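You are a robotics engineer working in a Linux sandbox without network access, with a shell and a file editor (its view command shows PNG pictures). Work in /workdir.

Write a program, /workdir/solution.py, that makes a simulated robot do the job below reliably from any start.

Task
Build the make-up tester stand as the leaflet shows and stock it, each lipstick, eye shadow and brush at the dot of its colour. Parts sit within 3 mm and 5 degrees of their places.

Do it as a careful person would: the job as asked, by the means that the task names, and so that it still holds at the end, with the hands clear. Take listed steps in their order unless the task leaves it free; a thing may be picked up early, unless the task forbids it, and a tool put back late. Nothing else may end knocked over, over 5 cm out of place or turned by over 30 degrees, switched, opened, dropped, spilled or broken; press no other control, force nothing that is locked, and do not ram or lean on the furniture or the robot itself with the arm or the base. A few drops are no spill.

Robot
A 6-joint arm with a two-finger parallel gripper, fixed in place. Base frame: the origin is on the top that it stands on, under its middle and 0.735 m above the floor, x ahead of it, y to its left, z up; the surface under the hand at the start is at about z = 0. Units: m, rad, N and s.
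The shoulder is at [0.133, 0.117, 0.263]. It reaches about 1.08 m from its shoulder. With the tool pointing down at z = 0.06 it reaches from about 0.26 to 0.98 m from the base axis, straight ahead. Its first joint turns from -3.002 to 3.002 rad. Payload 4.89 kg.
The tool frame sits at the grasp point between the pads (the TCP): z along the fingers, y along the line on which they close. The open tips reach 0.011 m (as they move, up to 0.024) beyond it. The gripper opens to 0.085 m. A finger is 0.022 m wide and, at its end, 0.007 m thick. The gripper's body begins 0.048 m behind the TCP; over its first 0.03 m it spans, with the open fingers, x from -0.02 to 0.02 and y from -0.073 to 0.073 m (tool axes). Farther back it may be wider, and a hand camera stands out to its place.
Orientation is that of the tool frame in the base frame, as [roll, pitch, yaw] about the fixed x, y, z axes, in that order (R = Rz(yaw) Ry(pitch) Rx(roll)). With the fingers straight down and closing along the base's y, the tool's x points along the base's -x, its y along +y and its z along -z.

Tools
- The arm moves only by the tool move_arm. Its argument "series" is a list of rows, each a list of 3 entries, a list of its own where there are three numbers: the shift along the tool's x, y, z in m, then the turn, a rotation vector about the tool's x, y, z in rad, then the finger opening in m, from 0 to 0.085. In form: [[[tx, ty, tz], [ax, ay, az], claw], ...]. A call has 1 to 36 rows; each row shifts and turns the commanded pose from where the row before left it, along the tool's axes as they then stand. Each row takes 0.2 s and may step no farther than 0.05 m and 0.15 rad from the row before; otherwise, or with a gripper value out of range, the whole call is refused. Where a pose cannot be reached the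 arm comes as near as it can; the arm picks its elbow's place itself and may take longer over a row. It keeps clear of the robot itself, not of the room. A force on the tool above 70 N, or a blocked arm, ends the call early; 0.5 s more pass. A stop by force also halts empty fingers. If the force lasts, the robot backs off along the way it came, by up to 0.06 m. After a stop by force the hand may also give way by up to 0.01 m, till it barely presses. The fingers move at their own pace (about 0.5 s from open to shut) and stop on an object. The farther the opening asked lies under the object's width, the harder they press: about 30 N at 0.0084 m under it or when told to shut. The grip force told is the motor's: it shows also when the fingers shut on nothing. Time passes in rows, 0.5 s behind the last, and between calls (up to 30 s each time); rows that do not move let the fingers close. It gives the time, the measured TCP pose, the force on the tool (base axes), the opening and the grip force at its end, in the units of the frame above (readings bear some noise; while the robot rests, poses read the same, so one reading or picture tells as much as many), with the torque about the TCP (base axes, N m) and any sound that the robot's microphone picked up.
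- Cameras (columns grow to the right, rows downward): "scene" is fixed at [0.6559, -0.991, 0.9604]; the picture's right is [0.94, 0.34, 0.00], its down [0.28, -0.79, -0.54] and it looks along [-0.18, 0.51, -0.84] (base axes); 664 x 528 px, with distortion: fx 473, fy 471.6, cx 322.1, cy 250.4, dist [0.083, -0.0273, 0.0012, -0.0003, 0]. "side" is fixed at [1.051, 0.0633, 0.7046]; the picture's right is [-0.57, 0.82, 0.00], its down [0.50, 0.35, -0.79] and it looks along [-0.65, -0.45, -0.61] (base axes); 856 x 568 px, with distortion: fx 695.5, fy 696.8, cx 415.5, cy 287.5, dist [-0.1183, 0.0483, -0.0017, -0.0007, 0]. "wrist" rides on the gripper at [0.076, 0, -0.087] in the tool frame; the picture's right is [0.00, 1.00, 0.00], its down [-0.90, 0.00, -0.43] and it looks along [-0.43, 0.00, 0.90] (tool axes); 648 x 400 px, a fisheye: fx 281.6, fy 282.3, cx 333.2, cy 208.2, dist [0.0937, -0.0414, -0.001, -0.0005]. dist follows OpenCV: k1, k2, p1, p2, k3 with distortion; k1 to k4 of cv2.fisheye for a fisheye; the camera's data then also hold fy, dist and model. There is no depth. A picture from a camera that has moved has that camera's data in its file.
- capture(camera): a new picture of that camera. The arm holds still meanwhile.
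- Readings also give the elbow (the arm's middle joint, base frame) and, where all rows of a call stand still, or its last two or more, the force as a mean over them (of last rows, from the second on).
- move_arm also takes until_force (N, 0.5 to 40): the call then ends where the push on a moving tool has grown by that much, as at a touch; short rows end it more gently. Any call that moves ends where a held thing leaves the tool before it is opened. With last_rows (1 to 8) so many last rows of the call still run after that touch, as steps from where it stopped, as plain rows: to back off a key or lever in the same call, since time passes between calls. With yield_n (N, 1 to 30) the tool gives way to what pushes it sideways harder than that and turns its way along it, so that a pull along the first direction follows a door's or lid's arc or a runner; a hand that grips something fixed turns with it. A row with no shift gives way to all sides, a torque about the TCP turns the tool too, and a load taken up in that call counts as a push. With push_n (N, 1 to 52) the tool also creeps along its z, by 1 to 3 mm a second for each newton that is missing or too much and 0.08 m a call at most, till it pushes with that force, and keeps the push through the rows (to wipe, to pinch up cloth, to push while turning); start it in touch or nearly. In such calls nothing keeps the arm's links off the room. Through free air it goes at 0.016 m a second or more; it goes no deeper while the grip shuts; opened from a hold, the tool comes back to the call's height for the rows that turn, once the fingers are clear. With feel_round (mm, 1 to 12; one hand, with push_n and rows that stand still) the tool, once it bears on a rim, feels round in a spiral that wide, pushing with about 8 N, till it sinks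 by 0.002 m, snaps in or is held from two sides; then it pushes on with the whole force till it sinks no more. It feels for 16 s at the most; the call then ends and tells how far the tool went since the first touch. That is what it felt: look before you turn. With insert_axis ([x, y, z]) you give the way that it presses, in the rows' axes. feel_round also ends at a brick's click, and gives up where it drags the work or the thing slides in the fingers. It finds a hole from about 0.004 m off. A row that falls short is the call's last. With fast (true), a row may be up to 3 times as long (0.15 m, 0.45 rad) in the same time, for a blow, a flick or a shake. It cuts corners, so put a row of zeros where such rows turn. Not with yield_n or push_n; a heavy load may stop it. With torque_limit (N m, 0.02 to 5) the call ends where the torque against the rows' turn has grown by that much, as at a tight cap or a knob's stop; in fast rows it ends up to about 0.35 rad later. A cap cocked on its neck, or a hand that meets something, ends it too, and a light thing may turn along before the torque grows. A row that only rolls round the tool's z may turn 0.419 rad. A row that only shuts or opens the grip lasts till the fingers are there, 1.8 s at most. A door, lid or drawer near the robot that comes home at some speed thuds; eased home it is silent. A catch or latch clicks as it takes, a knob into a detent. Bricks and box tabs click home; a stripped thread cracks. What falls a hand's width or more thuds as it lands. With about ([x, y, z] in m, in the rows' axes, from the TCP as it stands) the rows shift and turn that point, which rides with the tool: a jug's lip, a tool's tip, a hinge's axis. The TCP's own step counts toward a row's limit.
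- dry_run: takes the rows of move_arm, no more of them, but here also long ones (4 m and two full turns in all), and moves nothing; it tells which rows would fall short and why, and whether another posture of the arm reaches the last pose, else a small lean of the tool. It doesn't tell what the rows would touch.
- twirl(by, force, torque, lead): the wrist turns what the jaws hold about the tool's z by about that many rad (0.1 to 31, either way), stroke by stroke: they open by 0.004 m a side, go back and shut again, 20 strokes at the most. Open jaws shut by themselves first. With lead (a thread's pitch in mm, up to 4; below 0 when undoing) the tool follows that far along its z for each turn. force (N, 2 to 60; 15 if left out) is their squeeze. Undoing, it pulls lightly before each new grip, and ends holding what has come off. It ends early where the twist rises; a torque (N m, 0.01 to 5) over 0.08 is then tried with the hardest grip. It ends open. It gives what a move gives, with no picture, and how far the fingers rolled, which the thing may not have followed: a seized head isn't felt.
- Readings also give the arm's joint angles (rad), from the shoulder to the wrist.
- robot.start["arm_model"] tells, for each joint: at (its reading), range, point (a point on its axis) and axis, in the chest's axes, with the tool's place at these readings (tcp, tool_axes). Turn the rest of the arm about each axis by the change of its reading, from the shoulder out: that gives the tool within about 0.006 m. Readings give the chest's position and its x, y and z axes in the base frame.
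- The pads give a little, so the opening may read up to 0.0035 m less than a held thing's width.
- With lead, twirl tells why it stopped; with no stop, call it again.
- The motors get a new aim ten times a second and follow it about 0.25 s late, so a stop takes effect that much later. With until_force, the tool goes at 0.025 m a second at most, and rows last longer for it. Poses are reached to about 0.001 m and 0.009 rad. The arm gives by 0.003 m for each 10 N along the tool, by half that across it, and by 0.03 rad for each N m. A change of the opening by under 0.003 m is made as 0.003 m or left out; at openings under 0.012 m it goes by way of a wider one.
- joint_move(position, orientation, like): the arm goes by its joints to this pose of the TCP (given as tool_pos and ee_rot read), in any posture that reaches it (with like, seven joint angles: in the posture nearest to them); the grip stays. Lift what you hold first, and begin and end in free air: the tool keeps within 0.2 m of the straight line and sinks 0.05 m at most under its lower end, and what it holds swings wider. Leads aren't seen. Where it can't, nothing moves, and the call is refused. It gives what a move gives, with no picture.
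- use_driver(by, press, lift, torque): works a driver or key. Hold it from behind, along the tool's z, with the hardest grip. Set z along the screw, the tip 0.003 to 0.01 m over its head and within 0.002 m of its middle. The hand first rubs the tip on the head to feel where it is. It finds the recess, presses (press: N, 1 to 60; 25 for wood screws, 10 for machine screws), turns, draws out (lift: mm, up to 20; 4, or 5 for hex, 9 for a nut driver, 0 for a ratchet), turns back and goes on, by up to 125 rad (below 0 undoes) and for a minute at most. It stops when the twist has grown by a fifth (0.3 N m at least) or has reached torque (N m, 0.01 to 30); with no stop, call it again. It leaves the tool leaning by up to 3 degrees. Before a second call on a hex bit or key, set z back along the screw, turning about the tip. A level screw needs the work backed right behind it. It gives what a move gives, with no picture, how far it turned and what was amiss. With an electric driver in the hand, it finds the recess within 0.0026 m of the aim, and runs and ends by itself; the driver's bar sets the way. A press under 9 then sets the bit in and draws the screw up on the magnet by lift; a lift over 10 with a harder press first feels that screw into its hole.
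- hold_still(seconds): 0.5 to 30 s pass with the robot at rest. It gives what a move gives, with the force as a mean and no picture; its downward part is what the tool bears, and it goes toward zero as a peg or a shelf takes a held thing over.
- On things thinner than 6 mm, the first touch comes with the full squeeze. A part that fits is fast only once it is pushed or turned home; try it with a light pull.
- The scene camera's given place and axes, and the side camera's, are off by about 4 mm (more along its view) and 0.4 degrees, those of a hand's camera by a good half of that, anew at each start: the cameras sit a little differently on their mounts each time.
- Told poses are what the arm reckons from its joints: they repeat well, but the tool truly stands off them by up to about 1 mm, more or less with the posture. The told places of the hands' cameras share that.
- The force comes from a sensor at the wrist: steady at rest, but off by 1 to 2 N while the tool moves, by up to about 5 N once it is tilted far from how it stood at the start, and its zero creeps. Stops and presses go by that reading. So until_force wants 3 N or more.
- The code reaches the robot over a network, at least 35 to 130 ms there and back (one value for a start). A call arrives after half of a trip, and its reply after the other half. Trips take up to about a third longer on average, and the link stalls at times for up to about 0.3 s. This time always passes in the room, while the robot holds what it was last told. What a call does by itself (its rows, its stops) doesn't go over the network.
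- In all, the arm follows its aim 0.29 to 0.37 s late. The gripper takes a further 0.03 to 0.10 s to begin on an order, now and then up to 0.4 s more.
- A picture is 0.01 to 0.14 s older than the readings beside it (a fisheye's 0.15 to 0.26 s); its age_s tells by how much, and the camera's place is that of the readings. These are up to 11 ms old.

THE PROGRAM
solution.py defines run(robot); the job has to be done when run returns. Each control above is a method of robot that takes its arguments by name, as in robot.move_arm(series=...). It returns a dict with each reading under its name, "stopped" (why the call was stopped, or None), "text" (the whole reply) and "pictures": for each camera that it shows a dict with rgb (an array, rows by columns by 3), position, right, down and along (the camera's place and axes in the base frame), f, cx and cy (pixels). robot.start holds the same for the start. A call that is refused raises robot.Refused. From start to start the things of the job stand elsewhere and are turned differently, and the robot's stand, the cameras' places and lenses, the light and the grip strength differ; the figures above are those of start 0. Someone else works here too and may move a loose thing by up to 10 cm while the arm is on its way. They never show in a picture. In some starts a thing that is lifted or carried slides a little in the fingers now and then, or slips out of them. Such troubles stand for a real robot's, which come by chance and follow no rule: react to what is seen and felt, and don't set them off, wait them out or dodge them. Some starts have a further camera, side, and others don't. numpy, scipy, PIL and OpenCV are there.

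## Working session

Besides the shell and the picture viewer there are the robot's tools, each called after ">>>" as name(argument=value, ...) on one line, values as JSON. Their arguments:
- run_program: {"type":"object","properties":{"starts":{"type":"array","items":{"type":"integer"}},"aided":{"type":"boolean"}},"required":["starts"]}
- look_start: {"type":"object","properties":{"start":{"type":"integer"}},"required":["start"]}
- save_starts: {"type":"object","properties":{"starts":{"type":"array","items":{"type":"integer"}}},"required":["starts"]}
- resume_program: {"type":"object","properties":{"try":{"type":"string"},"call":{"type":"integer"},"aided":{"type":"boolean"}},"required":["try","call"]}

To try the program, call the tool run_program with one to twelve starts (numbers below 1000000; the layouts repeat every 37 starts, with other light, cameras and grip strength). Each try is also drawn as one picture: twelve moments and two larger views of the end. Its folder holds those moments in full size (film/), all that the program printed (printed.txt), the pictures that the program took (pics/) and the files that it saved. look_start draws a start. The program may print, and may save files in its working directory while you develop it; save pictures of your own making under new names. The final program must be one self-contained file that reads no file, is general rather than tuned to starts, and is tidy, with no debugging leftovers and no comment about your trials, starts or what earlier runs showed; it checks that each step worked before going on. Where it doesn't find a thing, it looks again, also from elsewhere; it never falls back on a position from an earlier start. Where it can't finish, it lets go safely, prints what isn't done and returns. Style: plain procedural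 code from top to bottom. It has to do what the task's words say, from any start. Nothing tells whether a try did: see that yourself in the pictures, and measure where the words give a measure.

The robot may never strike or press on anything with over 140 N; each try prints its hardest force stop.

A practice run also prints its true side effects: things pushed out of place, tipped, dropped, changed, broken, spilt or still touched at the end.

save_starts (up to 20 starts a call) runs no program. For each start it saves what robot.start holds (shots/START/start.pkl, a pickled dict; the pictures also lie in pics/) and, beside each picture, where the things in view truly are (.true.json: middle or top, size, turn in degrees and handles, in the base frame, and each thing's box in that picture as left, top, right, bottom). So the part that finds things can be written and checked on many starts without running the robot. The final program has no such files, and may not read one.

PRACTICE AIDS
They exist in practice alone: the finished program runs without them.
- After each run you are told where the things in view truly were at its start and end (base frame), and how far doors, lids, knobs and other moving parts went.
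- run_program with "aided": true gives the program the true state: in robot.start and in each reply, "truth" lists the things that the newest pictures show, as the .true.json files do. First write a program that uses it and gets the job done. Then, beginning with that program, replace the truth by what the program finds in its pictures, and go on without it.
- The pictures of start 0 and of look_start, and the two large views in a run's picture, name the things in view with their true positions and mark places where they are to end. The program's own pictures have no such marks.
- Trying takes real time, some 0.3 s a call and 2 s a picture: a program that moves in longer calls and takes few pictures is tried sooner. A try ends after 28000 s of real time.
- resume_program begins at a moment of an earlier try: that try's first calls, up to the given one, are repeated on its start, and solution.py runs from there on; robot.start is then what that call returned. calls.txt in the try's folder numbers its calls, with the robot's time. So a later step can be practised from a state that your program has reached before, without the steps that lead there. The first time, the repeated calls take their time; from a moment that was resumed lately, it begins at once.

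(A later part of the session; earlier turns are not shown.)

```bash
cd /workdir; cat src/e_arm.py src/g_plan.py
```

```text
# ------------------------------------------------------------------ the arm

SHOULDER = np.array([0.06, 0.0, 0.263])
UPPER_ARM, FOREARM, SIDE_STEP, WRIST_STEP, HAND_LENGTH = 0.425, 0.392, 0.134, 0.1, 0.242
JOINT_LOW = np.array([-2.95, -1.63, 0.15, -1.13, 0.25, -3.03])
JOINT_HIGH = np.array([2.95, 1.93, 2.85, 4.74, 2.9, 3.03])
JOINT_SPARE = np.array([0.1, 0.1, 0.07, 0.1, 0.1, 0.17])
OPEN = 0.085
DOWN = np.diag([-1.0, 1, -1])


def joints_at(pose):
    """The six joint angles that put the tool at a pose with the elbow up, or None if it is out of reach."""
    wrist = pose[:3, 3] - HAND_LENGTH * pose[:3, 2] - SHOULDER
    span = np.hypot(wrist[0], wrist[1])
    if span < SIDE_STEP + 0.04:
        return None
    swing = np.arctan2(wrist[1], wrist[0]) - np.arcsin(SIDE_STEP / span)
    local = turn(-Z * swing)
    (ax, _, az), (wx, _, wz), (ahead, _, up) = local @ pose[:3, 0], local @ pose[:3, 2], local @ wrist
    pitch, lean = np.arctan2(-wx, -wz), np.arcsin(np.clip(local[1] @ pose[:3, 2], -1, 1))
    ahead, up = ahead - WRIST_STEP * np.cos(pitch), up + WRIST_STEP * np.sin(pitch)
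    bend = (ahead ** 2 + up ** 2 - UPPER_ARM ** 2 - FOREARM ** 2) / (2 * UPPER_ARM * FOREARM)
    if abs(bend) > 1:
        return None
    elbow = np.arccos(bend)
    lift = np.arctan2(ahead, up) - np.arctan2(FOREARM * np.sin(elbow), UPPER_ARM + FOREARM * bend)
    zero = np.array([-np.cos(pitch), 0, np.sin(pitch)])
    roll = np.arctan2(local @ pose[:3, 0] @ np.cross(local @ pose[:3, 2], zero), ax * zero[0] + az * zero[2])
    joints = np.array([swing, lift, elbow, lift + elbow - pitch, np.pi / 2 - lean, roll])
    return joints if (joints > JOINT_LOW).all() and (joints < JOINT_HIGH).all() else None


def within_easy_reach(pose):
    joints = joints_at(pose)
    return joints is not None and (np.minimum(joints - JOINT_LOW - 0.08, JOINT_HIGH - joints) > JOINT_SPARE).all()


def arm_at(joints):
    """The poses of upper arm, forearm, wrist and tool at these joint angles."""
    swing, lift, elbow, flex, lean, roll = joints
    upper = pose_of(SHOULDER, turn(Z * swing) @ turn(Y * lift))
    fore = upper @ pose_of(Z * UPPER_ARM, turn(Y * elbow))
    wrist = fore @ pose_of(Z * FOREARM + Y * SIDE_STEP, turn(-Y * flex))
    axes = turn(X * (np.pi / 2 - lean)) @ DOWN @ turn(Z * roll)
    return upper, fore, wrist, wrist @ pose_of(X * WRIST_STEP + HAND_LENGTH * axes[:, 2], axes)


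def hand_pose(reading):
    return pose_of(reading["tool_pos"], Rotation.from_euler("xyz", reading["ee_rot"]).as_matrix())


def between(a, b, share):
    spin = turn(share * turn_of(b[:3, :3] @ a[:3, :3].T))
    return pose_of(a[:3, 3] + share * (b[:3, 3] - a[:3, 3]), spin @ a[:3, :3])


def apart(a, b):
    """Distance and angle between two poses."""
    return length(a[:3, 3] - b[:3, 3]), length(turn_of(a[:3, :3].T @ b[:3, :3]))


def line(a, b, step):
    """The poses after a on the straight way to b."""
    distance, angle = apart(a, b)
    count = max(1, int(np.ceil(distance / step)), int(np.ceil(angle / 0.13)))
    return [between(a, b, (i + 1) / count) for i in range(count)]


def note_reading(job, reading):
    job.reading, job.hand = reading, hand_pose(reading)


def move(job, poses=(), gap=None, step=0.04, rest=2, **options):
    """Lead the tool from where it is in straight lines through some poses; returns why it stopped early, or None."""
    job.gap = job.gap if gap is None else float(np.clip(gap, 0, OPEN))
    stations = [job.hand]
    for pose in poses:
        stations += line(stations[-1], pose, step) if max(apart(stations[-1], pose)) > 2e-4 else []
    stations += stations[-1:] * rest
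    steps = [inverse(a) @ b for a, b in zip(stations, stations[1:])]
    rows = [[np.round(s[:3, 3], 7).tolist(), np.round(turn_of(s[:3, :3]), 7).tolist(), job.gap] for s in steps]
    for first in range(0, len(rows), 36):
        note_reading(job, job.robot.move_arm(series=rows[first:first + 36], **options))
        if job.reading["stopped"]:
            break
    return job.reading["stopped"]


def snapshot(job):
    picture = job.robot.capture(camera="wrist")["pictures"]["wrist"]
    view = make_view(picture, job.mount, job.hand, job.reading["finger_gap"])
    if job.load is not None:
        cover(view, placed(job.hand @ job.hold, job.load.shape.blocks))
    return view


# ------------------------------------------------------------------ keeping clear

ACROSS, AHEAD = pose_of(axes=turn(-X * np.pi / 2)), pose_of(axes=turn(Y * np.pi / 2))
TABLE = block(4000, 4000, (-100, 0))
ROBOT_STAND = np.array([block((-125, 155), (-215, 135), (50, 104)), rod(220, (0, 60)),
                        block((-110, -40), (-200, -130), (100, 1200), 35)])
ROBOT_COLUMN = placed(upright(*SHOULDER[:2], 0), [rod(155, (100, 335))])


def arm_blocks(joints):
    """The shoulder's housing, the upper arm, the elbow, the forearm and the wrist's two housings."""
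    upper, fore, wrist, _ = arm_at(joints)
    return np.vstack([placed(upper @ ACROSS, [rod(126, (40, 220))]),
                      placed(upper, [block(104, (86, 190), (0, 425), 52)]),
                      placed(fore @ ACROSS, [rod(126, (-60, 205))]), placed(fore, [rod(96, (0, 392))]),
                      placed(wrist @ ACROSS, [rod(92, (-190, 0))]), placed(wrist @ AHEAD, [rod(92, (-60, 100))])])


def standing(job, but=()):
    """The things whose places are known, without the one in the hand."""
    return [t for t in job.things if t.pose is not None and t is not job.load and not any(t is b for b in but)]


def blocks_of(things):
    return np.vstack([NOTHING] + [placed(thing.pose, thing.shape.blocks) for thing in things])


def obstacles(job, but=()):
    return np.vstack([TABLE, ROBOT_STAND, blocks_of(standing(job, but))] + [part.holder for part in job.parts])


def room(poses, gap, world, load=NOTHING):
    """The clearance of arm, hand and load (blocks in the tool's frame) at each pose; -1 where it is out of reach."""
    joints = [joints_at(pose) for pose in poses]
    reached = [i for i, angles in enumerate(joints) if angles is not None]
    result = np.full(len(poses), -1.0)
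    if reached:
        hands = placed([poses[i] for i in reached], np.vstack([hand_blocks(gap), load]))
        arms = np.array([arm_blocks(joints[i]) for i in reached])
        ends = np.concatenate([hands, arms[:, 5:]], 1)
        result[reached] = np.min([clearance(hands, world), clearance(arms, world, 0.04) - 0.01,
                                  clearance(ends, arms[:, :2], 0.04) - 0.01, clearance(ends, ROBOT_COLUMN)], 0)
    return result


# ------------------------------------------------------------------ ways through the room

def load_blocks(job):
    return NOTHING if job.load is None else placed(job.hold, job.load.shape.blocks)


def raised(pose, rise):
    """A pose this much higher, moved towards or away from the robot as far as the arm needs."""
    out = unit((pose[:3, 3] - SHOULDER) * (1, 1, 0))
    choices = (shifted(pose, Z * rise + out * d) for d in (0, -0.015, 0.015, -0.03, 0.03, -0.06, 0.06, -0.1))
    return next((choice for choice in choices if within_easy_reach(choice)), None) if rise else pose


def lowest(job, pose):
    """The height of the lowest point of the fingers and their load."""
    return bottom_of(placed(pose, np.vstack([hand_blocks(job.gap)[:2], load_blocks(job)])))


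def swept(a, b):
    """The poses from a to b with all joints turning evenly."""
    first, last = joints_at(a), joints_at(b)
    count = int(max(np.abs((last - first) * (1, 1, 1, 0.5, 0.5, 0.5)).max() / 0.06, apart(a, b)[0] / 0.035)) + 1
    return [arm_at(first + (last - first) * i / count)[3] for i in range(count + 1)]


def is_clear(way, gap, world, load, margin):
    """Whether the straight lines through some poses keep a margin; where it is tight they are tried in small steps."""
    free = room(way, gap, world, load)
    if free.min() <= margin:
        return False
    steps = []
    for a, b, least in zip(way, way[1:], np.minimum(free, free[1:])):
        stride = np.dot(apart(a, b), (1, 0.15))
        count = int(stride / max(0.004, 2 * (least - margin))) + 1
        steps += [between(a, b, i / count) for i in range(1, count)]
    return not steps or room(steps, gap, world, load).min() > margin


def ways_up(job, pose, height, world, load):
    """The clear ways from a pose to where the fingers and their load are this high, the most direct ones first."""
    out, back = unit((pose[:3, 3] - SHOULDER) * (1, 1, 0)), -pose[:3, 2]
    free, side = room([pose], job.gap, world, load)[0], np.cross(Z, out)
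    for least in (min(0.006, free - 0.001), min(0.002, free - 0.001))[:1 + int(free > 0.003)]:
        for aside in (0 * Z, 0.03 * back, 0.03 * out, 0.06 * back, 0.06 * out, 0.04 * side, -0.04 * side):
            corner = shifted(pose, aside)
            for spread in (0, 0.08):
                top = raised(shifted(corner, out * spread), max(1e-4, height - lowest(job, corner)))
                if top is not None and (free == -1 or is_clear([pose] + line(pose, corner, 0.02) + line(corner, top, 0.02),
                                                               job.gap, world, load, least)):
                    yield [corner, top]


def route(job, start, goal):
    """A clear way from one pose to another: straight if they are close, else up, across and down. None if there is none."""
    world, load = obstacles(job), load_blocks(job)
    ends = room([start, goal], job.gap, world, load)
    if ends[1] < 0:
        return None
    if ends[0] > 0 and length(start[:2, 3] - goal[:2, 3]) < 0.09 and apart(start, goal)[1] < 0.6:
        if is_clear(swept(start, goal), job.gap, world, load, np.clip(0.7 * ends.min(), 0.003, 0.015)):
            return swept(start, goal)[1:]
    slid = np.vstack([load, placed(pose_of(Z * 0.022), load)])
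    heights = (0.16 if job.load is None else 0.095) + np.array([0, 0.03, 0.06, 0.1, 0.15, 0.21])
    for count, margin, carried_blocks in ((1, 0.012, slid), (4, 0.012, load), (4, 0.005, load)):
        for height in heights:
            ups, downs = (list(islice(ways_up(job, end, height, world, load), count)) for end in (start, goal))
            for up, down in product(ups, downs):
                across = swept(up[1], down[1])
                if is_clear(across, job.gap, world, carried_blocks, margin):
                    return up + across + [down[0], goal]
    return None


def travel(job, goal):
    """Take the hand to a pose by a clear way; says whether it got there."""
    for _ in range(2):
        way = route(job, job.hand, goal)
        if way is None or move(job, way):
            return False
        distance, angle = apart(job.hand, goal)
        if distance < 0.004 and angle < 0.03:
            return True
    return False


def effort(a, b):
    """A measure of the joints' work between two poses."""
    first, last = joints_at(a), joints_at(b)
    return 0 if first is None else np.abs((last - first) * (1, 1, 1, 0.5, 0.5, 0.5)).max()


def view_from_above(job, point, distance, others=(), heading=None):
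    """A new picture of a point from about this distance, from elsewhere than the other views; or None."""
    sight, poses, costs = turn(-Y * 0.2)[:, 2], [], []
    for lean in [0 * Z] + list(circle(6) * 0.3) + list(circle(6) * 0.6):
        for yaw in np.arange(12) * np.pi / 6:
            axes = turn(lean) @ turn(Z * yaw) @ DOWN
            eye = point - distance * axes @ sight
            pose = pose_of(eye - axes @ job.camera[:3, 3], axes)
            spread = min([angle_between(eye - point, view.pose[:3, 3] - point) for view in others], default=1)
            if spread > 0.33 and lowest(job, pose) > 0.3 * distance and within_easy_reach(pose):
                poses.append(pose)
                costs.append(effort(job.hand, pose) + 3 * angle_between(eye - point, Z) + length(lean)
                             + (0 if heading is None else 2 * abs(wrapped(yaw_of(pose) - heading))))
    free = room(poses, job.gap, obstacles(job), load_blocks(job))
    for i in [i for i in np.argsort(costs) if free[i] > 0.016][:5]:
        if travel(job, poses[i]):
            return snapshot(job)
    return None


def views_of(job, point, distance, count=2):
    views = []
    for _ in range(count):
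        view = view_from_above(job, np.asarray(point, float), distance, views)
        views += [view] * (view is not None)
    return views
```

```bash
cd /workdir; cat src/d_camera.py src/f_find.py
```

```text
# ------------------------------------------------------------------ pictures

def evened(colours):
    """Colours on a scale on which the grain is about the same in the dark and in the light."""
    return 16 * np.sqrt(colours + 8)


def slopes_of(image):
    """For each pixel, the products of the colours' slopes along its row and its column."""
    across, down = (cv2.Sobel(evened(image), -1, i, 1 - i, scale=1 / 8) for i in (1, 0))
    return np.stack([(across ** 2).sum(2), (across * down).sum(2), (down ** 2).sum(2)], 2)


def squares(ways):
    """The factors that turn the products of slopes into the squared slope along a direction."""
    return np.stack([ways[..., 0] ** 2, 2 * ways[..., 0] * ways[..., 1], ways[..., 1] ** 2], -1)


def make_view(picture, mount=np.eye(4), hand=None, gap=0.085):
    """A picture with its camera. The mount is the hand camera's measured offset from its told place."""
    told = pose_of(picture["position"], np.array([picture["right"], picture["down"], picture["along"]]).T)
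    image = cv2.GaussianBlur(np.asarray(picture["rgb"], np.float32), (0, 0), 0.6)
    view = SimpleNamespace(image=image, tones=tones(image), slopes=slopes_of(image), maps={},
                           told=told, pose=told @ mount, hand=hand, gap=gap,
                           focal=np.array([picture["f"], picture.get("fy", picture["f"])]),
                           middle=np.array([picture["cx"], picture["cy"]]),
                           dist=np.array(picture.get("dist", np.zeros(5)), float),
                           fisheye=picture.get("model") == "fisheye", clear=np.zeros(image.shape[:2], np.float32))
    view.clear[2:-2, 2:-2] = 1
    if hand is not None:
        cover(view, placed(hand, hand_blocks(gap)[:-3]))
    return view


def cover(view, blocks):
    """Mark the pixels in which these blocks hide the table."""
    for b in blocks:
        pixels = project(view, block_points([b], 0.01))
        pixels = pixels[pixels[:, 0] > -999]
        if len(pixels) > 2:
            cv2.fillConvexPoly(view.clear, cv2.convexHull(np.int32(pixels)), 0)


def project(view, points):
    """Pixels of points; those outside the lens's field come out far off the picture."""
    x, y, z = np.moveaxis((points - view.pose[:3, 3]) @ view.pose[:3, :3], -1, 0)
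    k, radius = view.dist, np.maximum(np.hypot(x, y), 1e-12)
    angle = np.arctan2(radius, z)
    if view.fisheye:
        a = angle ** 2
        scale = angle * (1 + a * (k[0] + a * (k[1] + a * (k[2] + a * k[3])))) / radius
        flat = np.stack([x * scale, y * scale], -1)
    else:
        x, y = x / np.maximum(z, 1e-6), y / np.maximum(z, 1e-6)
        a = np.minimum(x * x + y * y, 4)
        scale = 1 + a * (k[0] + a * (k[1] + a * k[4]))
        flat = np.stack([x * scale + 2 * k[2] * x * y + k[3] * (a + 2 * x * x),
                         y * scale + 2 * k[3] * x * y + k[2] * (a + 2 * y * y)], -1)
    return np.where(angle[..., None] < (1.04 if view.fisheye else 0.8), flat * view.focal + view.middle, -1000.0)


def rays(view, pixels):
    lens = np.array([[view.focal[0], 0, view.middle[0]], [0, view.focal[1], view.middle[1]], [0, 0, 1]])
    undo = cv2.fisheye.undistortPoints if view.fisheye else cv2.undistortPoints
    flat = undo(np.array(pixels, float).reshape(-1, 1, 2), lens, view.dist).reshape(-1, 2)
    return unit(np.c_[flat, np.ones(len(flat))] @ view.pose[:3, :3].T)


def sample(image, pixels):
    flat = pixels.reshape(-1, 2).astype(np.float32)
    padded = np.vstack([flat, np.zeros((1024 - len(flat) % 1024, 2), np.float32)]).reshape(-1, 1024, 2)
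    values = cv2.remap(image, padded, None, cv2.INTER_LINEAR, borderMode=cv2.BORDER_REPLICATE)
    return values.reshape((-1,) + image.shape[2:])[:len(flat)].reshape(pixels.shape[:-1] + image.shape[2:])


def in_picture(view, pixels, border=3):
    high, wide = view.image.shape[:2]
    return ((pixels > border) & (pixels < (wide - 1 - border, high - 1 - border))).all(-1)


def in_sight(view, points, screens):
    """Which points the view shows, with the hand and some blocks in the way."""
    if view.hand is not None:
        screens = np.vstack([screens, placed(view.hand, hand_blocks(view.gap)[:-3])])
    return in_picture(view, project(view, points)) & ~hidden_by(screens, points, view.pose[:3, 3], 0.0008)


# ------------------------------------------------------------------ fitting a shape to the edges in pictures

def outline(shape, eye):
    """The shape's edge points and their directions that face an eye given in its own frame."""
    places, ways = shape.edges[:, :3], shape.edges[:, 3:6]
    sight = unit(eye - places)
    facing = np.maximum((sight * shape.edges[:, 6:9]).sum(1), (sight * shape.edges[:, 9:]).sum(1)) > 0.06
    places, ways = [places[facing]], [ways[facing]]
    distance, bearing = np.hypot(eye[0], eye[1]), np.arctan2(eye[1], eye[0])
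    for stretch in shape.profile:
        for (z0, r0), (z1, r1) in zip(stretch, stretch[1:]):
            count = max(1, int(np.hypot(z1 - z0, r1 - r0) / 1.5))
            share = (np.arange(count) + 0.5) / count
            z, r = (z0 + share * (z1 - z0)) * MM, (r0 + share * (r1 - r0)) * MM
            graze = (r + (r1 - r0) / (z1 - z0) * (eye[2] - z)) / max(distance, 1e-6)
            z, r, graze = (v[np.abs(graze) < 0.98] for v in (z, r, graze))
            for side in (-1, 1):
                a = bearing + side * np.arccos(graze)
                places.append(np.stack([r * np.cos(a), r * np.sin(a), z], 1))
                normal = np.stack([np.cos(a), np.sin(a), 0 * a - (r1 - r0) / (z1 - z0)], 1)
                ways.append(unit(np.cross(normal, eye - places[-1])))
    for height, radius, half in shape.balls:
        stretch = np.array([radius, radius, half])
        towards = (eye - Z * height) / stretch
        first = unit(np.cross(towards, (0.01, 0.001, 1)))
        axes, near = np.array([first, np.cross(unit(towards), first), Z]), 1 / (towards @ towards)
        ring = circle(28) @ axes * np.sqrt(max(0, 1 - near)) + towards * near
        places.append(ring[ring[:, 2] > -0.3] * stretch + Z * height)
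        ways.append(unit(np.cross(towards, ring[ring[:, 2] > -0.3]) * stretch))
    places, ways = np.vstack(places), np.vstack(ways)
    free = ~hidden_by(shape.opaque, places + unit(eye - places) * 0.002, eye, -0.0012)
    return places[free], ways[free]


def edge_points(view, shape, pose, screens, most=10 ** 4):
    """For each edge point in sight: its place, its pixel, and the edge's direction and normal in the picture."""
    places, ways = outline(shape, carried(inverse(pose), view.pose[:3, 3]))
    places, ways = (values[::len(places) // most + 1] for values in (places, ways))
    seen = in_sight(view, carried(pose, places), screens)
    places, ways = places[seen], ways[seen]
    pixels = project(view, carried(pose, places))
    along = unit(project(view, carried(pose, places + ways * 1e-4)) - pixels)
    return places, pixels, along, along[:, ::-1] * (1, -1)


def contrast_along(profiles):
    contrast = length(profiles[:, 3:] - profiles[:, :-3])
    return (contrast[:, 1:] + contrast[:, :-1]) / 2


def match_edges(view, shape, pose, screens, reach):
    """The picture's edge that lies next to each edge point of the shape, with a weight."""
    places, pixels, along, normals = edge_points(view, shape, pose, screens)
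    steps = np.arange(-2 * reach - 3, 2 * reach + 4) / 2
    across = pixels[:, None] + steps[:, None] * normals[:, None]
    colours = sum(sample(view.image, across + s * along[:, None]) for s in (-0.8, 0, 0.8)) / 3
    contrast, steps, rows = contrast_along(evened(colours)), steps[3:-3], np.arange(len(places))
    peaks = contrast[:, 1:-1] * (contrast[:, 1:-1] >= contrast[:, :-2]) * (contrast[:, 1:-1] > contrast[:, 2:])
    best = (np.minimum(peaks, 40 + 0.2 * peaks) * np.exp(-0.5 * (steps / (0.7 * reach)) ** 2)).argmax(1)
    weights = np.clip((peaks[rows, best] - 4) / 16, 0, 1)
    # On the evened scale an edge seems shifted towards its dark side, so its place is taken on a steeper scale.
    contrast = contrast_along((colours + 8) ** 1.5)
    best = (contrast[:, 1:-1] * (np.abs(steps - steps[best, None]) < 0.6)).argmax(1)
    left, middle, right = (contrast[rows, best + i] for i in range(3))
    offset = steps[best] + np.clip(0.25 * (right - left) / np.maximum(2 * middle - left - right, 1e-6), -0.4, 0.4)
    return SimpleNamespace(view=view, places=places, normals=normals, weights=weights,
                           pixels=pixels + normals * offset[:, None])


def edge_errors(match, pose):
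    return ((project(match.view, carried(pose, match.places)) - match.pixels) * match.normals).sum(1)


def nudged(pose, change, axes, pivot):
    """A pose after a shift and a turn, both in the given axes, the turn about a point of the part."""
    spin, centre = turn(axes @ change[3:]), carried(pose, pivot)
    return pose_of(centre + spin @ (pose[:3, 3] - centre) + axes @ change[:3], spin @ pose[:3, :3])


def best_nearby(views, shape, guess, screens, pivot, lever, span=0.008):
    """Among the poses near a guess, shifted over the table and turned on it, the one whose edges show best."""
    ticks = np.linspace(-span, span, 15)
    turns = np.unique(np.clip(ticks[::2], -0.15 * lever, 0.15 * lever))
    changes = np.stack(np.meshgrid(ticks, ticks, turns), -1).reshape(-1, 3)
    votes, count = np.zeros(len(changes)), 20
    for view in views:
        places, pixels, along, normals = edge_points(view, shape, guess, screens, 120)
        points = carried(guess, places)
        ways = X, Y, np.cross(Z, points - carried(guess, pivot)) / max(lever, 1e-6)
        slopes = np.array([(project(view, points + way * 1e-4) - pixels) / 1e-4 for way in ways])
        shown = sample(view.slopes, pixels + np.tensordot(changes, slopes, 1))
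        energy = np.einsum("cpk,pk->cp", shown, np.float32(squares(normals) - 0.5 * squares(along)))
        contrast = 1.5 * np.sqrt(np.maximum(energy, 0))
        votes, count = votes + np.minimum(contrast, 25 + 0.15 * contrast).sum(1), count + len(places)
    dx, dy, turned = changes[votes.argmax()]
    return votes.max() / count, nudged(guess, np.array([dx, dy, 0, 0, 0, turned / max(lever, 1e-6)]), np.eye(3), pivot)


def fit_shape(views, shape, guess, freedom, screens=NOTHING, axes=np.eye(3), pivot=np.zeros(3), reaches=(6, 4, 3, 2, 2)):
    """The pose near a guess at which a shape's edges lie on those of the pictures.

    The freedom says how far the pose may be off in each of its six ways. The result holds the pose,
    the share of the edge points in sight that found their edge, their share of all (the support),
    and the doubt left in each way.
    """
    freedom, change = np.array(freedom, float), np.zeros(6)
    for reach in reaches:
        matches = [match_edges(v, shape, nudged(guess, change * freedom, axes, pivot), screens, reach) for v in views]
        weights = np.concatenate([m.weights for m in matches])
        if len(weights) < 8:
            return SimpleNamespace(pose=guess, share=0.0, support=0.0, doubt=freedom)

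        def errors(c):
            pose = nudged(guess, c * freedom, axes, pivot)
            return np.concatenate([edge_errors(m, pose) for m in matches])

        slopes = np.stack([(errors(change + 1e-3 * e) - errors(change)) / 1e-3 for e in np.eye(6)], 1)
        for _ in range(4):
            error = errors(change)
            trust = weights / (1 + (error / (0.22 * reach)) ** 2) ** 2
            stiffness = slopes.T @ (slopes * trust[:, None]) + np.eye(6)
            change = change - np.linalg.solve(stiffness, slopes.T @ (trust * error) + change)
    found = (np.abs(errors(change)) < 0.8) * np.minimum(1, 2 * weights)
    pose = nudged(guess, change * freedom, axes, pivot)
    whole = sum(len(outline(shape, carried(inverse(pose), view.pose[:3, 3]))[0]) for view in views)
    return SimpleNamespace(pose=pose, share=found.mean(), support=found.sum() / whole,
                           doubt=np.sqrt(np.diag(np.linalg.inv(stiffness))) * freedom)



# ------------------------------------------------------------------ finding things by their colours

def tones(colours):
    """Redness, blueness and brightness on a logarithmic scale."""
    red, green, blue = np.moveaxis(np.log(np.asarray(colours, np.float32) + 25), -1, 0)
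    return np.stack([red - green, blue - (red + green) / 2, (red + green + blue) / 3], -1)


def colour_match(seen, colour):
    """How well tones agree with a colour, from 0 to 1. Glare and shade make it paler or darker, seldom another hue."""
    wanted = tones(colour)
    strength = length(wanted[:2])
    way = wanted[:2] / max(strength, 1e-6)
    off = seen - wanted
    paler, other, darker = off[..., :2] @ way, off[..., :2] @ (way[1], -way[0]), off[..., 2]
    grain = 0.05 + 5 / np.exp(wanted[2])
    return np.exp(-0.5 * ((paler / (grain + 0.3 * strength)) ** 2 + (other / (grain + 0.1 * strength)) ** 2
                          + (darker / (0.7 - 0.12 * (wanted[2] - 1.5))) ** 2)).astype(np.float32)


def colour_map(view, look):
    """How well each pixel has a colour, less how well its wide surroundings have it too."""
    key, size = (look.colour, look.width), (int(5 * look.width * view.focal[0] / max(view.pose[2, 3], 0.15)) | 1,) * 2
    if key not in view.maps and look.colour is DARK_LINE:
        light = view.tones[..., 2]
        view.maps[key] = np.clip((cv2.blur(light, size) - cv2.erode(light, np.ones((3, 3)))) / 0.3, 0, 1)
    elif key not in view.maps:
        match = colour_match(view.tones, look.colour)
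        view.maps[key] = match - cv2.blur(match, size) if look.width < 0.1 else 0.5 * match
    return view.maps[key]


def colour_score(views, looks, poses):
    """The mean colour match of a thing's spots at each of many poses."""
    total, count = 0, 0
    for look in looks:
        points = np.einsum("nij,pj->npi", poses[:, :3, :3], look.points) + poses[:, None, :3, 3]
        for view in views:
            pixels = project(view, points)
            seen = sample(view.clear, pixels)
            total, count = total + (sample(colour_map(view, look), pixels) * seen).sum(1), count + seen.sum(1)
    return total / (count + 0.15 * sum(len(look.points) for look in looks))


def laid_out(places, rest, anchor):
    """Poses of a resting thing from rows of x, y, z and yaw; x and y are those of its anchor point."""
    poses = np.tile(np.eye(4), (len(places), 1, 1))
    poses[:, :3, :3] = Rotation.from_rotvec(places[:, 3:] * Z).as_matrix()
    poses[:, :3, 3] = places[:, :3]
    return poses @ shifted(rest, -carried(rest, anchor) * (1, 1, 0))


def spread_best(scores, places, spacing, count):
    """The indices of the best scores, no two of them at nearly the same place."""
    chosen, scores = [], scores.copy()
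    while len(chosen) < count and scores.max() > 0:
        chosen.append(scores.argmax())
        scores[length(places - places[chosen[-1]]) < spacing] = 0
    return np.array(chosen, int)


def candidates(views, thing, rest, middle, radius, screens, count=4):
    """The likeliest poses of a thing at rest near a place, with their colour scores, best first."""
    found, step = [], max(0.003, thing.looks[0].width / (5 if thing.period else 8))
    span = np.arange(-radius, radius, step)
    grid = np.stack(np.meshgrid(span + middle[0], span + middle[1], [0.002], [0.0]), -1).reshape(-1, 4)
    lever = np.ptp(thing.points @ rest[:3, :3].T, axis=0)[:2].max() / 2
    period = thing.period if rest[2, 2] > 0.5 else 2 * np.pi
    yaws = np.arange(0, period, max(0.05, step / lever)) if period else np.zeros(1)
    for look in thing.looks[:4] if thing.seat is None else thing.looks[:1]:
        anchor = look.points[0]
        points = grid[:, :3] + Z * carried(rest, anchor)[2]
        pixels = [project(view, points) for view in views]
        seen = [sample(view.clear, p) for view, p in zip(views, pixels)]
        shown = [sample(colour_map(view, look), p) if period else colour_match(sample(view.tones, p), look.colour)
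                 for view, p in zip(views, pixels)]
        scores = (np.array(shown) * seen).sum(0) / (sum(seen) + 0.3)
        good = np.flatnonzero(scores > 0.08)
        good = good[sum(in_sight(view, points[good], screens) * 1 for view in views) >= len(views) / 2]
        if not len(good):
            continue
        if period:
            good = good[spread_best(scores[good], grid[good], 2 * step, 12 if thing.seat is None else 90)]
        places = (grid[good, None] + yaws[:, None] * (0, 0, 0, 1)).reshape(-1, 4)
        poses = laid_out(places, rest, anchor)
        for place in places[spread_best(colour_score(views, thing.looks, poses), poses[:, :3, 3], 0.015, count)]:
            steps = np.stack(np.meshgrid(*[[0, -1, 1]] * 2, [0], [0, -1, 1] if period else [0]), -1).reshape(-1, 4)
            for size in (2, 2, 1, 1, 1, 0.5, 0.5, 0.25):
                tried = place + steps * size * step / (1, 1, 1, lever)
                scores = colour_score(views, thing.looks, laid_out(tried, rest, anchor))
                place = tried[scores.argmax()]
            found.append((scores.max(), laid_out(place[None], rest, anchor)[0]))
    if not found:
        return []
    scores, poses = map(np.array, zip(*found))
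    return [(scores[i], poses[i]) for i in spread_best(scores, poses[:, :3, 3], 0.012, count)]


def painted(thing):
    return [look for look in thing.looks if look.colour is not DARK_LINE]


def tones_shown(views, thing, pose, screens):
    """For each of a thing's colours, the tones of those of its spots that are in sight at a pose."""
    shown = []
    for look in painted(thing):
        points, found = carried(pose, look.points), []
        for view in views:
            seen = in_sight(view, points, screens)
            for own in placed(pose, thing.shape.opaque):
                seen &= (length(nearest_in(own, points) - points) < 1e-4) | ~hidden_by(own, points, view.pose[:3, 3])
            found.append(sample(view.tones, project(view, points[seen])))
        shown.append(np.vstack(found))
    return shown


def colour_proof(views, thing, pose, screens):
    """How well the worst of a thing's colours shows at a pose."""
    pairs = zip(tones_shown(views, thing, pose, screens), painted(thing))
    return min([(colour_match(seen, look.colour).sum() + 0.5) / (len(seen) + 0.5) for seen, look in pairs], default=0.3)


def plate_candidates(views, thing, middle, radius, screens, count=4):
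    """The likeliest poses of an upright plate with no colour of its own: where all views agree on its upper edge."""
    (long, _, high), step = np.ptp(thing.points, axis=0), 0.0012
    span = np.arange(-radius, radius, step)
    grid = np.stack(np.meshgrid(span + middle[0], span + middle[1], [high + 0.003]), -1)[:, :, 0]
    slopes = []
    for view in views:
        pixels = project(view, grid)
        slopes.append((slopes_of(cv2.GaussianBlur(sample(view.image, pixels), (0, 0), 0.8)),
                       cv2.erode(sample(view.clear, pixels), np.ones((7, 7)))))
    best, yaws, half = np.zeros(grid.shape[:2]), np.zeros(grid.shape[:2]), int(long / step / 2)
    for yaw in np.arange(0, np.pi, 0.025):
        c, s = np.cos(yaw), np.sin(yaw)
        factors = np.float32(squares(np.array([-s, c])) - 4 * squares(np.array([c, s])))
        edges = [cv2.dilate(np.sqrt(np.clip(m @ factors / 16, 0, 1)), np.ones((3, 3))) * seen + 0.7 * (1 - seen)
                 for m, seen in slopes]
        agreed = np.prod(edges, 0) * (sum(seen for _, seen in slopes) > 1.5)
        ruler, end = np.zeros((2 * half + 1,) * 2, np.float32), np.int32(np.round([c * half, s * half]))
        cv2.line(ruler, half - end, half + end, 1)
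        score = cv2.filter2D(agreed, -1, ruler / ruler.sum(), borderType=cv2.BORDER_CONSTANT)
        yaws[score > best], best = yaw, np.maximum(best, score)
    best, yaws, grid = best.ravel(), yaws.ravel(), grid.reshape(-1, 3)
    return [(best[i], upright(*grid[i, :2], 0.003, yaws[i])) for i in spread_best(best, grid, 0.008, count)]
```

```bash
cd /workdir; cat src/h_look.py src/i_grip.py
```

```text
# ------------------------------------------------------------------ knowing where things are

def middle_of(thing, pose=None):
    return carried(thing.pose if pose is None else pose, thing.points.mean(0))


def is_upright(pose):
    return pose[2, 2] > 0.95


def screens_for(job, thing, views=()):
    """What may hide a thing's edges."""
    loads = [placed(view.hand @ job.hold, job.load.shape.blocks) for view in views
             if job.load is not None and job.load is not thing and view.hand is not None]
    return np.vstack([obstacles(job, [thing])[1:]] + loads[-1:])


def measure(job, views, thing, guess, rough=False):
    """Fit a thing at rest to the pictures, near a guess."""
    screens, pivot = screens_for(job, thing, views), thing.points.mean(0)
    lever = 0 if thing.period == 0 and is_upright(guess) else np.ptp(carried(guess, thing.points), axis=0)[:2].max() / 2
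    if rough:
        yaws = np.arange(-5, 5) * np.pi / 10 if 0 < lever < 0.02 else [0]
        starts = [nudged(guess, np.r_[np.zeros(5), yaw], np.eye(3), pivot) for yaw in yaws]
        guess = max((best_nearby(views, thing.shape, start, screens, pivot, lever) for start in starts),
                    key=lambda option: option[0])[1]
    lean = 0.015 if thing.kind in ("post", "mirror", "brush", "leaflet") or not is_upright(guess) else 0.003
    rise, lean = (0.005, 0.012) if thing.seat is None else (0.003, lean) if len(views) > 1 else (2e-5, 2e-4)
    freedom = [0.008, 0.008, rise, lean, lean, 0.08 if lever else 1e-4]
    return fit_shape(views, thing.shape, guess, freedom, screens, pivot=pivot, reaches=(4, 3, 2, 2))


def overlaps(job, thing, pose):
    others = [other for other in standing(job, [thing]) if not (thing is job.base and other.done)]
    return clearance(placed([pose], thing.shape.blocks), blocks_of(others))[0] < -0.005


def settle(job, thing, pose):
    """Note where a thing is. The base takes along what is built on it; a tall part off the base has a holder."""
    if thing.period == np.pi and thing.last is not None and pose[:3, 0] @ thing.last[:3, 0] < -0.7:
        pose = pose @ upright(0, 0, 0, np.pi) if pose[:3, 2] @ thing.last[:3, 2] > 0.7 else pose
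    if thing is job.base:
        pose = upright(*pose[:2, 3], 0, yaw_of(pose))
        for part in [part for part in job.parts if part.done]:
            part.pose = pose @ inverse(thing.last) @ part.pose
    if thing.kind in HOLDERS and is_upright(pose) and not thing.done:
        thing.holder = placed(pose, HOLDERS[thing.kind])
    thing.pose = thing.last = pose


def guesses(job, views, thing, middle, radius, fallen):
    """The poses near a place at which the pictures may show a thing, with their scores."""
    screens = screens_for(job, thing, views)
    if not thing.looks:
        return plate_candidates(views, thing, middle, radius, screens) if len(views) > 1 and not fallen else []
    return [guess for rest in (thing.rests[1:] if fallen else thing.rests[:1])
            for guess in candidates(views, thing, rest, middle, radius, screens)]


def twins(a, b):
    """Whether two things differ in their colours at most."""
    return a is b or a.kind == b.kind != "brush"


def sort_by_colour(things):
    """Deal out the places of the lipsticks, and those of the eye shadows, so that the colours agree best in all."""
    for kind in ("lipstick", "shadow"):
        group = [thing for thing in things if thing.kind == kind]
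        found = [(thing.pose, thing.shades) for thing in group if thing.pose is not None]
        if found:
            costs = [[np.nansum(((shades - tones([look.colour for look in painted(thing)])) * (1, 1, 0.4)) ** 2)
                      for thing in group] for _, shades in found]
            note("costs", kind, np.array(costs))
            for thing in group:
                thing.pose = None
            for i, j in zip(*linear_sum_assignment(costs)):
                group[j].pose, group[j].shades = found[i]
                group[j].last = group[j].pose


def find_things(job, views, things, middle, radius):
    """Look for some things near a place, first upright and then fallen; those that are found get their poses."""
    missing = [thing for thing in things if thing.pose is None]
    for fallen in (False, True) if views else ():
        sightings = []
        for thing in [thing for thing in missing if thing.pose is None]:
            screens = screens_for(job, thing, views)
            for score, guess in guesses(job, views, thing, middle, radius, fallen):
                if score > 0.12 and not overlaps(job, thing, guess):
                    fit = measure(job, views, thing, guess, rough=True)
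                    proof = colour_proof(views, thing, fit.pose, screens)
                    note("sight", thing.name, middle_of(thing, fit.pose), fit.pose[2, 2], score, proof, fit.share, fit.support)
                    share, colours = (0.34, 0.4 * (0.7 - fit.share)) if thing.seat is None else (0.48 if fallen else 0.44, 0.25)
                    if fit.share > share and fit.support > 0.25 and proof > colours:
                        sightings.append((fit.support * fit.share * proof, thing, fit.pose))
        for _, seen, pose in sorted(sightings, key=lambda sighting: -sighting[0]):
            thing = next((t for t in [seen] + missing if t.pose is None and twins(t, seen)), None)
            if thing is not None and not overlaps(job, thing, pose):
                settle(job, thing, pose)
                shown = tones_shown(views, thing, pose, screens_for(job, thing, views))
                thing.shades = np.array([np.median(t, 0) if len(t) else np.full(3, np.nan) for t in shown])
    sort_by_colour(missing)


def find_again(job, views, thing, radius):
    """Look for a thing near where it was; says whether it was found. If not, it keeps its former pose."""
    former, thing.pose = thing.pose, None
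    find_things(job, views, [thing], middle_of(thing, former), radius)
    found = thing.pose is not None
    thing.pose = thing.pose if found else former
    return found


def confirm(job, views, thing):
    """Measure a thing where it should be; says whether the pictures show it there."""
    fit = measure(job, views, thing, thing.pose, rough=True)
    proof = colour_proof(views, thing, fit.pose, screens_for(job, thing, views))
    note("confirm", thing.name, (fit.pose - thing.pose)[:3, 3] * 1000, proof, fit.share, fit.support)
    if fit.share + 0.25 * proof < 0.45 or fit.support < 0.08 or proof < 0.05:
        return False
    settle(job, thing, fit.pose)
    return True


def loose_parts(job, place, radius):
    return [part for part in standing(job, [job.base, job.leaflet])
            if not part.done and length((middle_of(part) - place)[:2]) < radius]


def look_over(job, place):
    """Look afresh at all the parts that stand round a place, and for those that are missing."""
    views = views_of(job, place, 0.34, 3)
    doubted = [part for part in loose_parts(job, place, 0.22) if not confirm(job, views, part)]
    for part in doubted:
        part.pose = None
    find_things(job, views, job.parts, place, 0.24)
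    for part in doubted:
        part.pose = part.last if part.pose is None else part.pose


def check_neighbours(job, views, place):
    """Look for those loose parts near a place whose colours no longer show where they were."""
    for part in loose_parts(job, place, 0.2):
        if colour_proof(views, part, part.pose, screens_for(job, part, views)) < 0.15:
            note("neighbour", part.name, find_again(job, views, part, 0.13))


def fixed_views(job):
    """A picture from each fixed camera that this start has."""
    names = [name for name in job.robot.start["pictures"] if name != "wrist"]
    return [make_view(job.robot.capture(camera=name)["pictures"][name]) for name in names]


def hints(job, parts):
    """Where the fixed cameras may show some parts: rows of a part, a place and a weight."""
    arm = np.vstack([arm_blocks(np.delete(job.reading["joint angles"], 2)), placed(job.hand, hand_blocks(job.gap))])
    rows = []
    for view, part in product(fixed_views(job), [part for part in parts if part.looks]):
        screens = np.vstack([arm, screens_for(job, part)])
        for rest in part.rests[:2]:
            for score, pose in candidates([view], part, rest, (0.4, 0), 0.95, screens, 2):
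                place = middle_of(part, pose)
                weight = score * np.exp(-(length(place - job.base.pose[:3, 3]) / 0.7) ** 4)
                rows += [(part, place * (1, 1, 0), weight)] * bool(weight > 0.15 and not overlaps(job, part, pose))
    return rows


def find_from_afar(job, thing):
    """Find a large thing with the fixed cameras; failing that, again with the hand elsewhere and with its camera."""
    for attempt in range(5):
        if attempt:
            goal = raised(job.hand, max(0, 0.4 - job.hand[2, 3]))
            if goal is not None and not move(job, [goal]) and attempt > 1:
                travel(job, upright(*SHOULDER[:2], 0, (0.5, -0.9, -0.5)[attempt - 2]) @ inverse(upright(*SHOULDER[:2], 0)) @ goal)
        for view in fixed_views(job) + [snapshot(job)] * (attempt > 0):
            find_things(job, [view], [thing], (0.4, 0), 0.95)
            if thing.pose is not None:
                return
    raise RuntimeError(f"the {thing.name} was not found")


def calibrate(job):
    """Measure how the hand camera sits on its mount, from views of the base with the hand turned both ways."""
    base, matches, heading = job.base, [], None
    stations = [(0, -0.05, 0.30), (0, 0.05, 0.21), (np.pi, 0.05, 0.21), (np.pi, -0.05, 0.30)]
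    for _ in range(12):
        spin, along, distance = stations[len(matches)]
        if not matches:
            swing = np.arctan2(base.pose[1, 3], base.pose[0, 3])
            heading = swing + np.pi / 2
        view = view_from_above(job, carried(base.pose, X * along), distance, heading=heading + spin)
        last, base.pose = base.pose, None
        find_things(job, [view] * (view is not None), [base], last[:3, 3], 0.2)
        if base.pose is None:
            find_from_afar(job, base)
            matches = []
        elif matches and apart(last, base.pose)[0] > 0.02:
            matches = []
        else:
            seen = measure(job, [view], base, base.pose, rough=True).pose
            matches.append(match_edges(view, base.shape, seen, NOTHING, 2))
        if len(matches) == len(stations):
            break
    else:
        raise RuntimeError("the hand camera could not be measured")

    def errors(x):
        for match in matches:
            match.view.pose = match.view.told @ pose_of(x[:3], turn(x[3:6]))
        pose = upright(x[6], x[7], 0, x[8])
        return np.concatenate([edge_errors(m, pose) * np.sqrt(m.weights) for m in matches] + [x[:3] / 0.006, x[3:6] / 0.012])

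    first = np.r_[np.zeros(6), base.pose[:2, 3], yaw_of(base.pose)]
    x = least_squares(errors, least_squares(errors, first, x_scale=0.001).x, loss="cauchy", f_scale=0.4, x_scale=0.001).x
    job.mount = pose_of(x[:3], turn(x[3:6]))
    settle(job, base, upright(x[6], x[7], 0, x[8]))
    note("mount", x[:3] * 1000, np.degrees(x[3:6]), np.median(np.abs(errors(x))), np.percentile(np.abs(errors(x)), 90))


def likeliest_place(rows, visited):
    """The middle of the weightiest cluster of hints that have not been visited, or None."""
    rows = [row for row in rows if row[0].pose is None and all(length(row[1] - place) > 0.13 for place in visited)]
    if not rows:
        return None
    places, weights = np.array([row[1] for row in rows]), np.array([row[2] for row in rows]) ** 3
    near = length(places[:, None] - places) < 0.2
    cluster = near[(near @ weights).argmax()]
    return weights[cluster] @ places[cluster] / weights[cluster].sum()


def survey(job, parts):
    """Find some parts with the hand camera: where the fixed cameras hint at them, and then all round the base."""
    rows, visited = hints(job, parts) + [(part, middle_of(part, part.last) * (1, 1, 0), 2) for part in parts
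                                         if part.last is not None], []
    around = [place + job.base.pose[:3, 3] for place in np.vstack([circle(6) * 0.25, circle(10) * 0.48])]
    while any(part.pose is None for part in parts) and len(visited) < 14:
        place = likeliest_place(rows, visited)
        if place is None:
            rows = [(part, place, 1 / length(place - job.base.pose[:3, 3])) for part in parts for place in around]
            place = likeliest_place(rows, visited)
            if place is None:
                break
        visited.append(place)
        note("visit", place)
        look_over(job, place)
    sort_by_colour(parts)


# ------------------------------------------------------------------ choosing a grip

# For each kind, in millimetres and best first: the pairs of faces (their turn about z, and the width between
# them), the places of the pads along x and along z, and how far the thing is drawn out of and led into a seat.
GRIPS = {"leaflet": ([(0, 3), (np.pi, 3)], (0, 40, -40), (290,), 10, 10),
         "riser": ([(0, 30)], (0, 25, -25, 50, -50), (20, 23, 25), 15, 6),
         "lipstick": ([(0, 18)], (0,), (28, 32, 24), 18, 14.5),
         "shadow": ([(0, 36)], (0,), (17,), 12, 6),
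         "post": ([(0, 14), (np.pi / 2, 18)], (0,), (105, 120, 85, 65), 28, 18),
         "mirror": ([(0, 4)], (0, 25, -25, 50, -50), (86, 72), 30, 117),
         "header": ([(0, 23)], (0, 20, -20, 40, -40, 58, -58, 75, -75), (20, 25), 18, 11),
         "brush": ([(0, 10.3)], (0,), (66, 55, 44), 28, 18)}


def grips(thing):
    """The ways to hold a thing, best first: their cost, the tool's pose in the thing's frame, and the width."""
    faces, alongs, heights, _, _ = GRIPS[thing.kind]
    own, found = thing.shape.blocks, []
    for (face, (spin, width)), x, (rank, z), depth, tilt in product(enumerate(faces), alongs, enumerate(heights),
                                                                    (9, 4, -1), range(-90, 91, 15)):
        axes = turn(Z * spin) @ turn(Y * np.radians(tilt)) @ DOWN
        point = np.array([x * MM, own[0, 1], z * MM])
        tool = pose_of(point + axes[:, 2] * (depth * MM - tip_reach(width * MM)), axes)
        cost = 0.3 * face + abs(x) / 60 + 0.15 * rank + (9 - depth) / 10 + (tilt / 45) ** 2 + 0.1 * (tilt != 0)
        found.append((cost, tool, width * MM, placed(tool, hand_blocks(width * MM + 0.002)[2:])))
    free = clearance(np.array([grip[3] for grip in found]), own)
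    return sorted([grip[:3] for grip, gap in zip(found, free) if gap > 0.002], key=lambda grip: grip[0])


def likenesses(thing):
    """The turns about its z axis that leave a thing the same."""
    return [upright(0, 0, 0, yaw) for yaw in np.arange(0, 6.28, thing.period or np.pi / 12)]


def backed(pose, distance):
    return shifted(pose, -distance * pose[:3, 2])


def stand_off(thing, pose, tool):
    """How far the hand must back off from a grip for its finger tips to be clear of the thing."""
    local = carried(inverse(tool) @ pose, thing.points)
    return 0.025 + 0.014 - local[np.abs(local[:, 0]) < 0.02, 2].min()


def best_access(job, thing, pose, tool, width, rise):
    """Of the hand poses that hold a thing at a pose with this grip, the best one: cost, likeness and opening."""
    options = [(like, pose @ like @ tool) for like in likenesses(thing) if within_easy_reach(pose @ like @ tool)]
    floor = placed(upright(*pose[:2, 3], bottom_of(placed(pose, thing.shape.blocks))), [block(400, 400, (-20, 0))])
    ground = np.vstack([obstacles(job, [thing])] + [floor] * int(pose[2, 3] < 0.01))
    options = [option for option, free in zip(options, room([o[1] for o in options], width + 0.006, ground)) if free > 0.0012]
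    if not options:
        return None
    away = stand_off(thing, np.eye(4), tool)
    ways = [[hand] + [backed(hand, away * s) for s in (0.25, 0.6, 1)] + [shifted(hand, Z * rise * s) for s in (0.5, 1)]
            for _, hand in options]
    others = [t for t in standing(job, [thing, job.base]) if not (t.done and t.kind == "riser")]
    world, choices = np.vstack([ROBOT_STAND, blocks_of(others)]), []
    for side, extra in ((0.007, 0), (0.003, 0.25)):
        free = room([p for way in ways for p in way], width + 2 * side, world).reshape(len(ways), -1).min(1)
        for (like, hand), way, gap in zip(options, ways, free):
            if gap > 0.0008:
                cost = extra + 2 * max(0, 1 - gap / 0.009) ** 2 + strain(hand) + 0.04 * effort(job.hand, hand)
                choices.append((cost, like, width + 2 * side, way))
    for cost, like, opening, way in sorted(choices, key=lambda choice: choice[0]):
        if room(way, opening, ground).min() > 0.0008:
            return cost, like, opening
    return None


def strain(pose):
    """A cost that grows as the joints near their limits."""
    joints = joints_at(pose)
    return (np.maximum(0, 1 - np.minimum(joints - JOINT_LOW, JOINT_HIGH - joints) / 0.4) ** 2).sum() * 0.5


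def plan_carry(job, thing, target, lead_in):
    """The best grip with which a thing can be both taken and set down at a target pose, or None."""
    best = None
    for cost, tool, width in grips(thing):
        if best is not None and cost > best.cost - 0.15:
            break
        take = best_access(job, thing, thing.pose, tool, width, GRIPS[thing.kind][3] * MM)
        put = take and best_access(job, thing, target, tool, width, lead_in + 0.012)
        if put and (best is None or cost + take[0] + put[0] < best.cost):
            best = SimpleNamespace(cost=cost + take[0] + put[0], tool=take[1] @ tool, width=width, opening=take[2],
                                   spin=put[1] @ inverse(take[1]), release=put[2])
    return best
```

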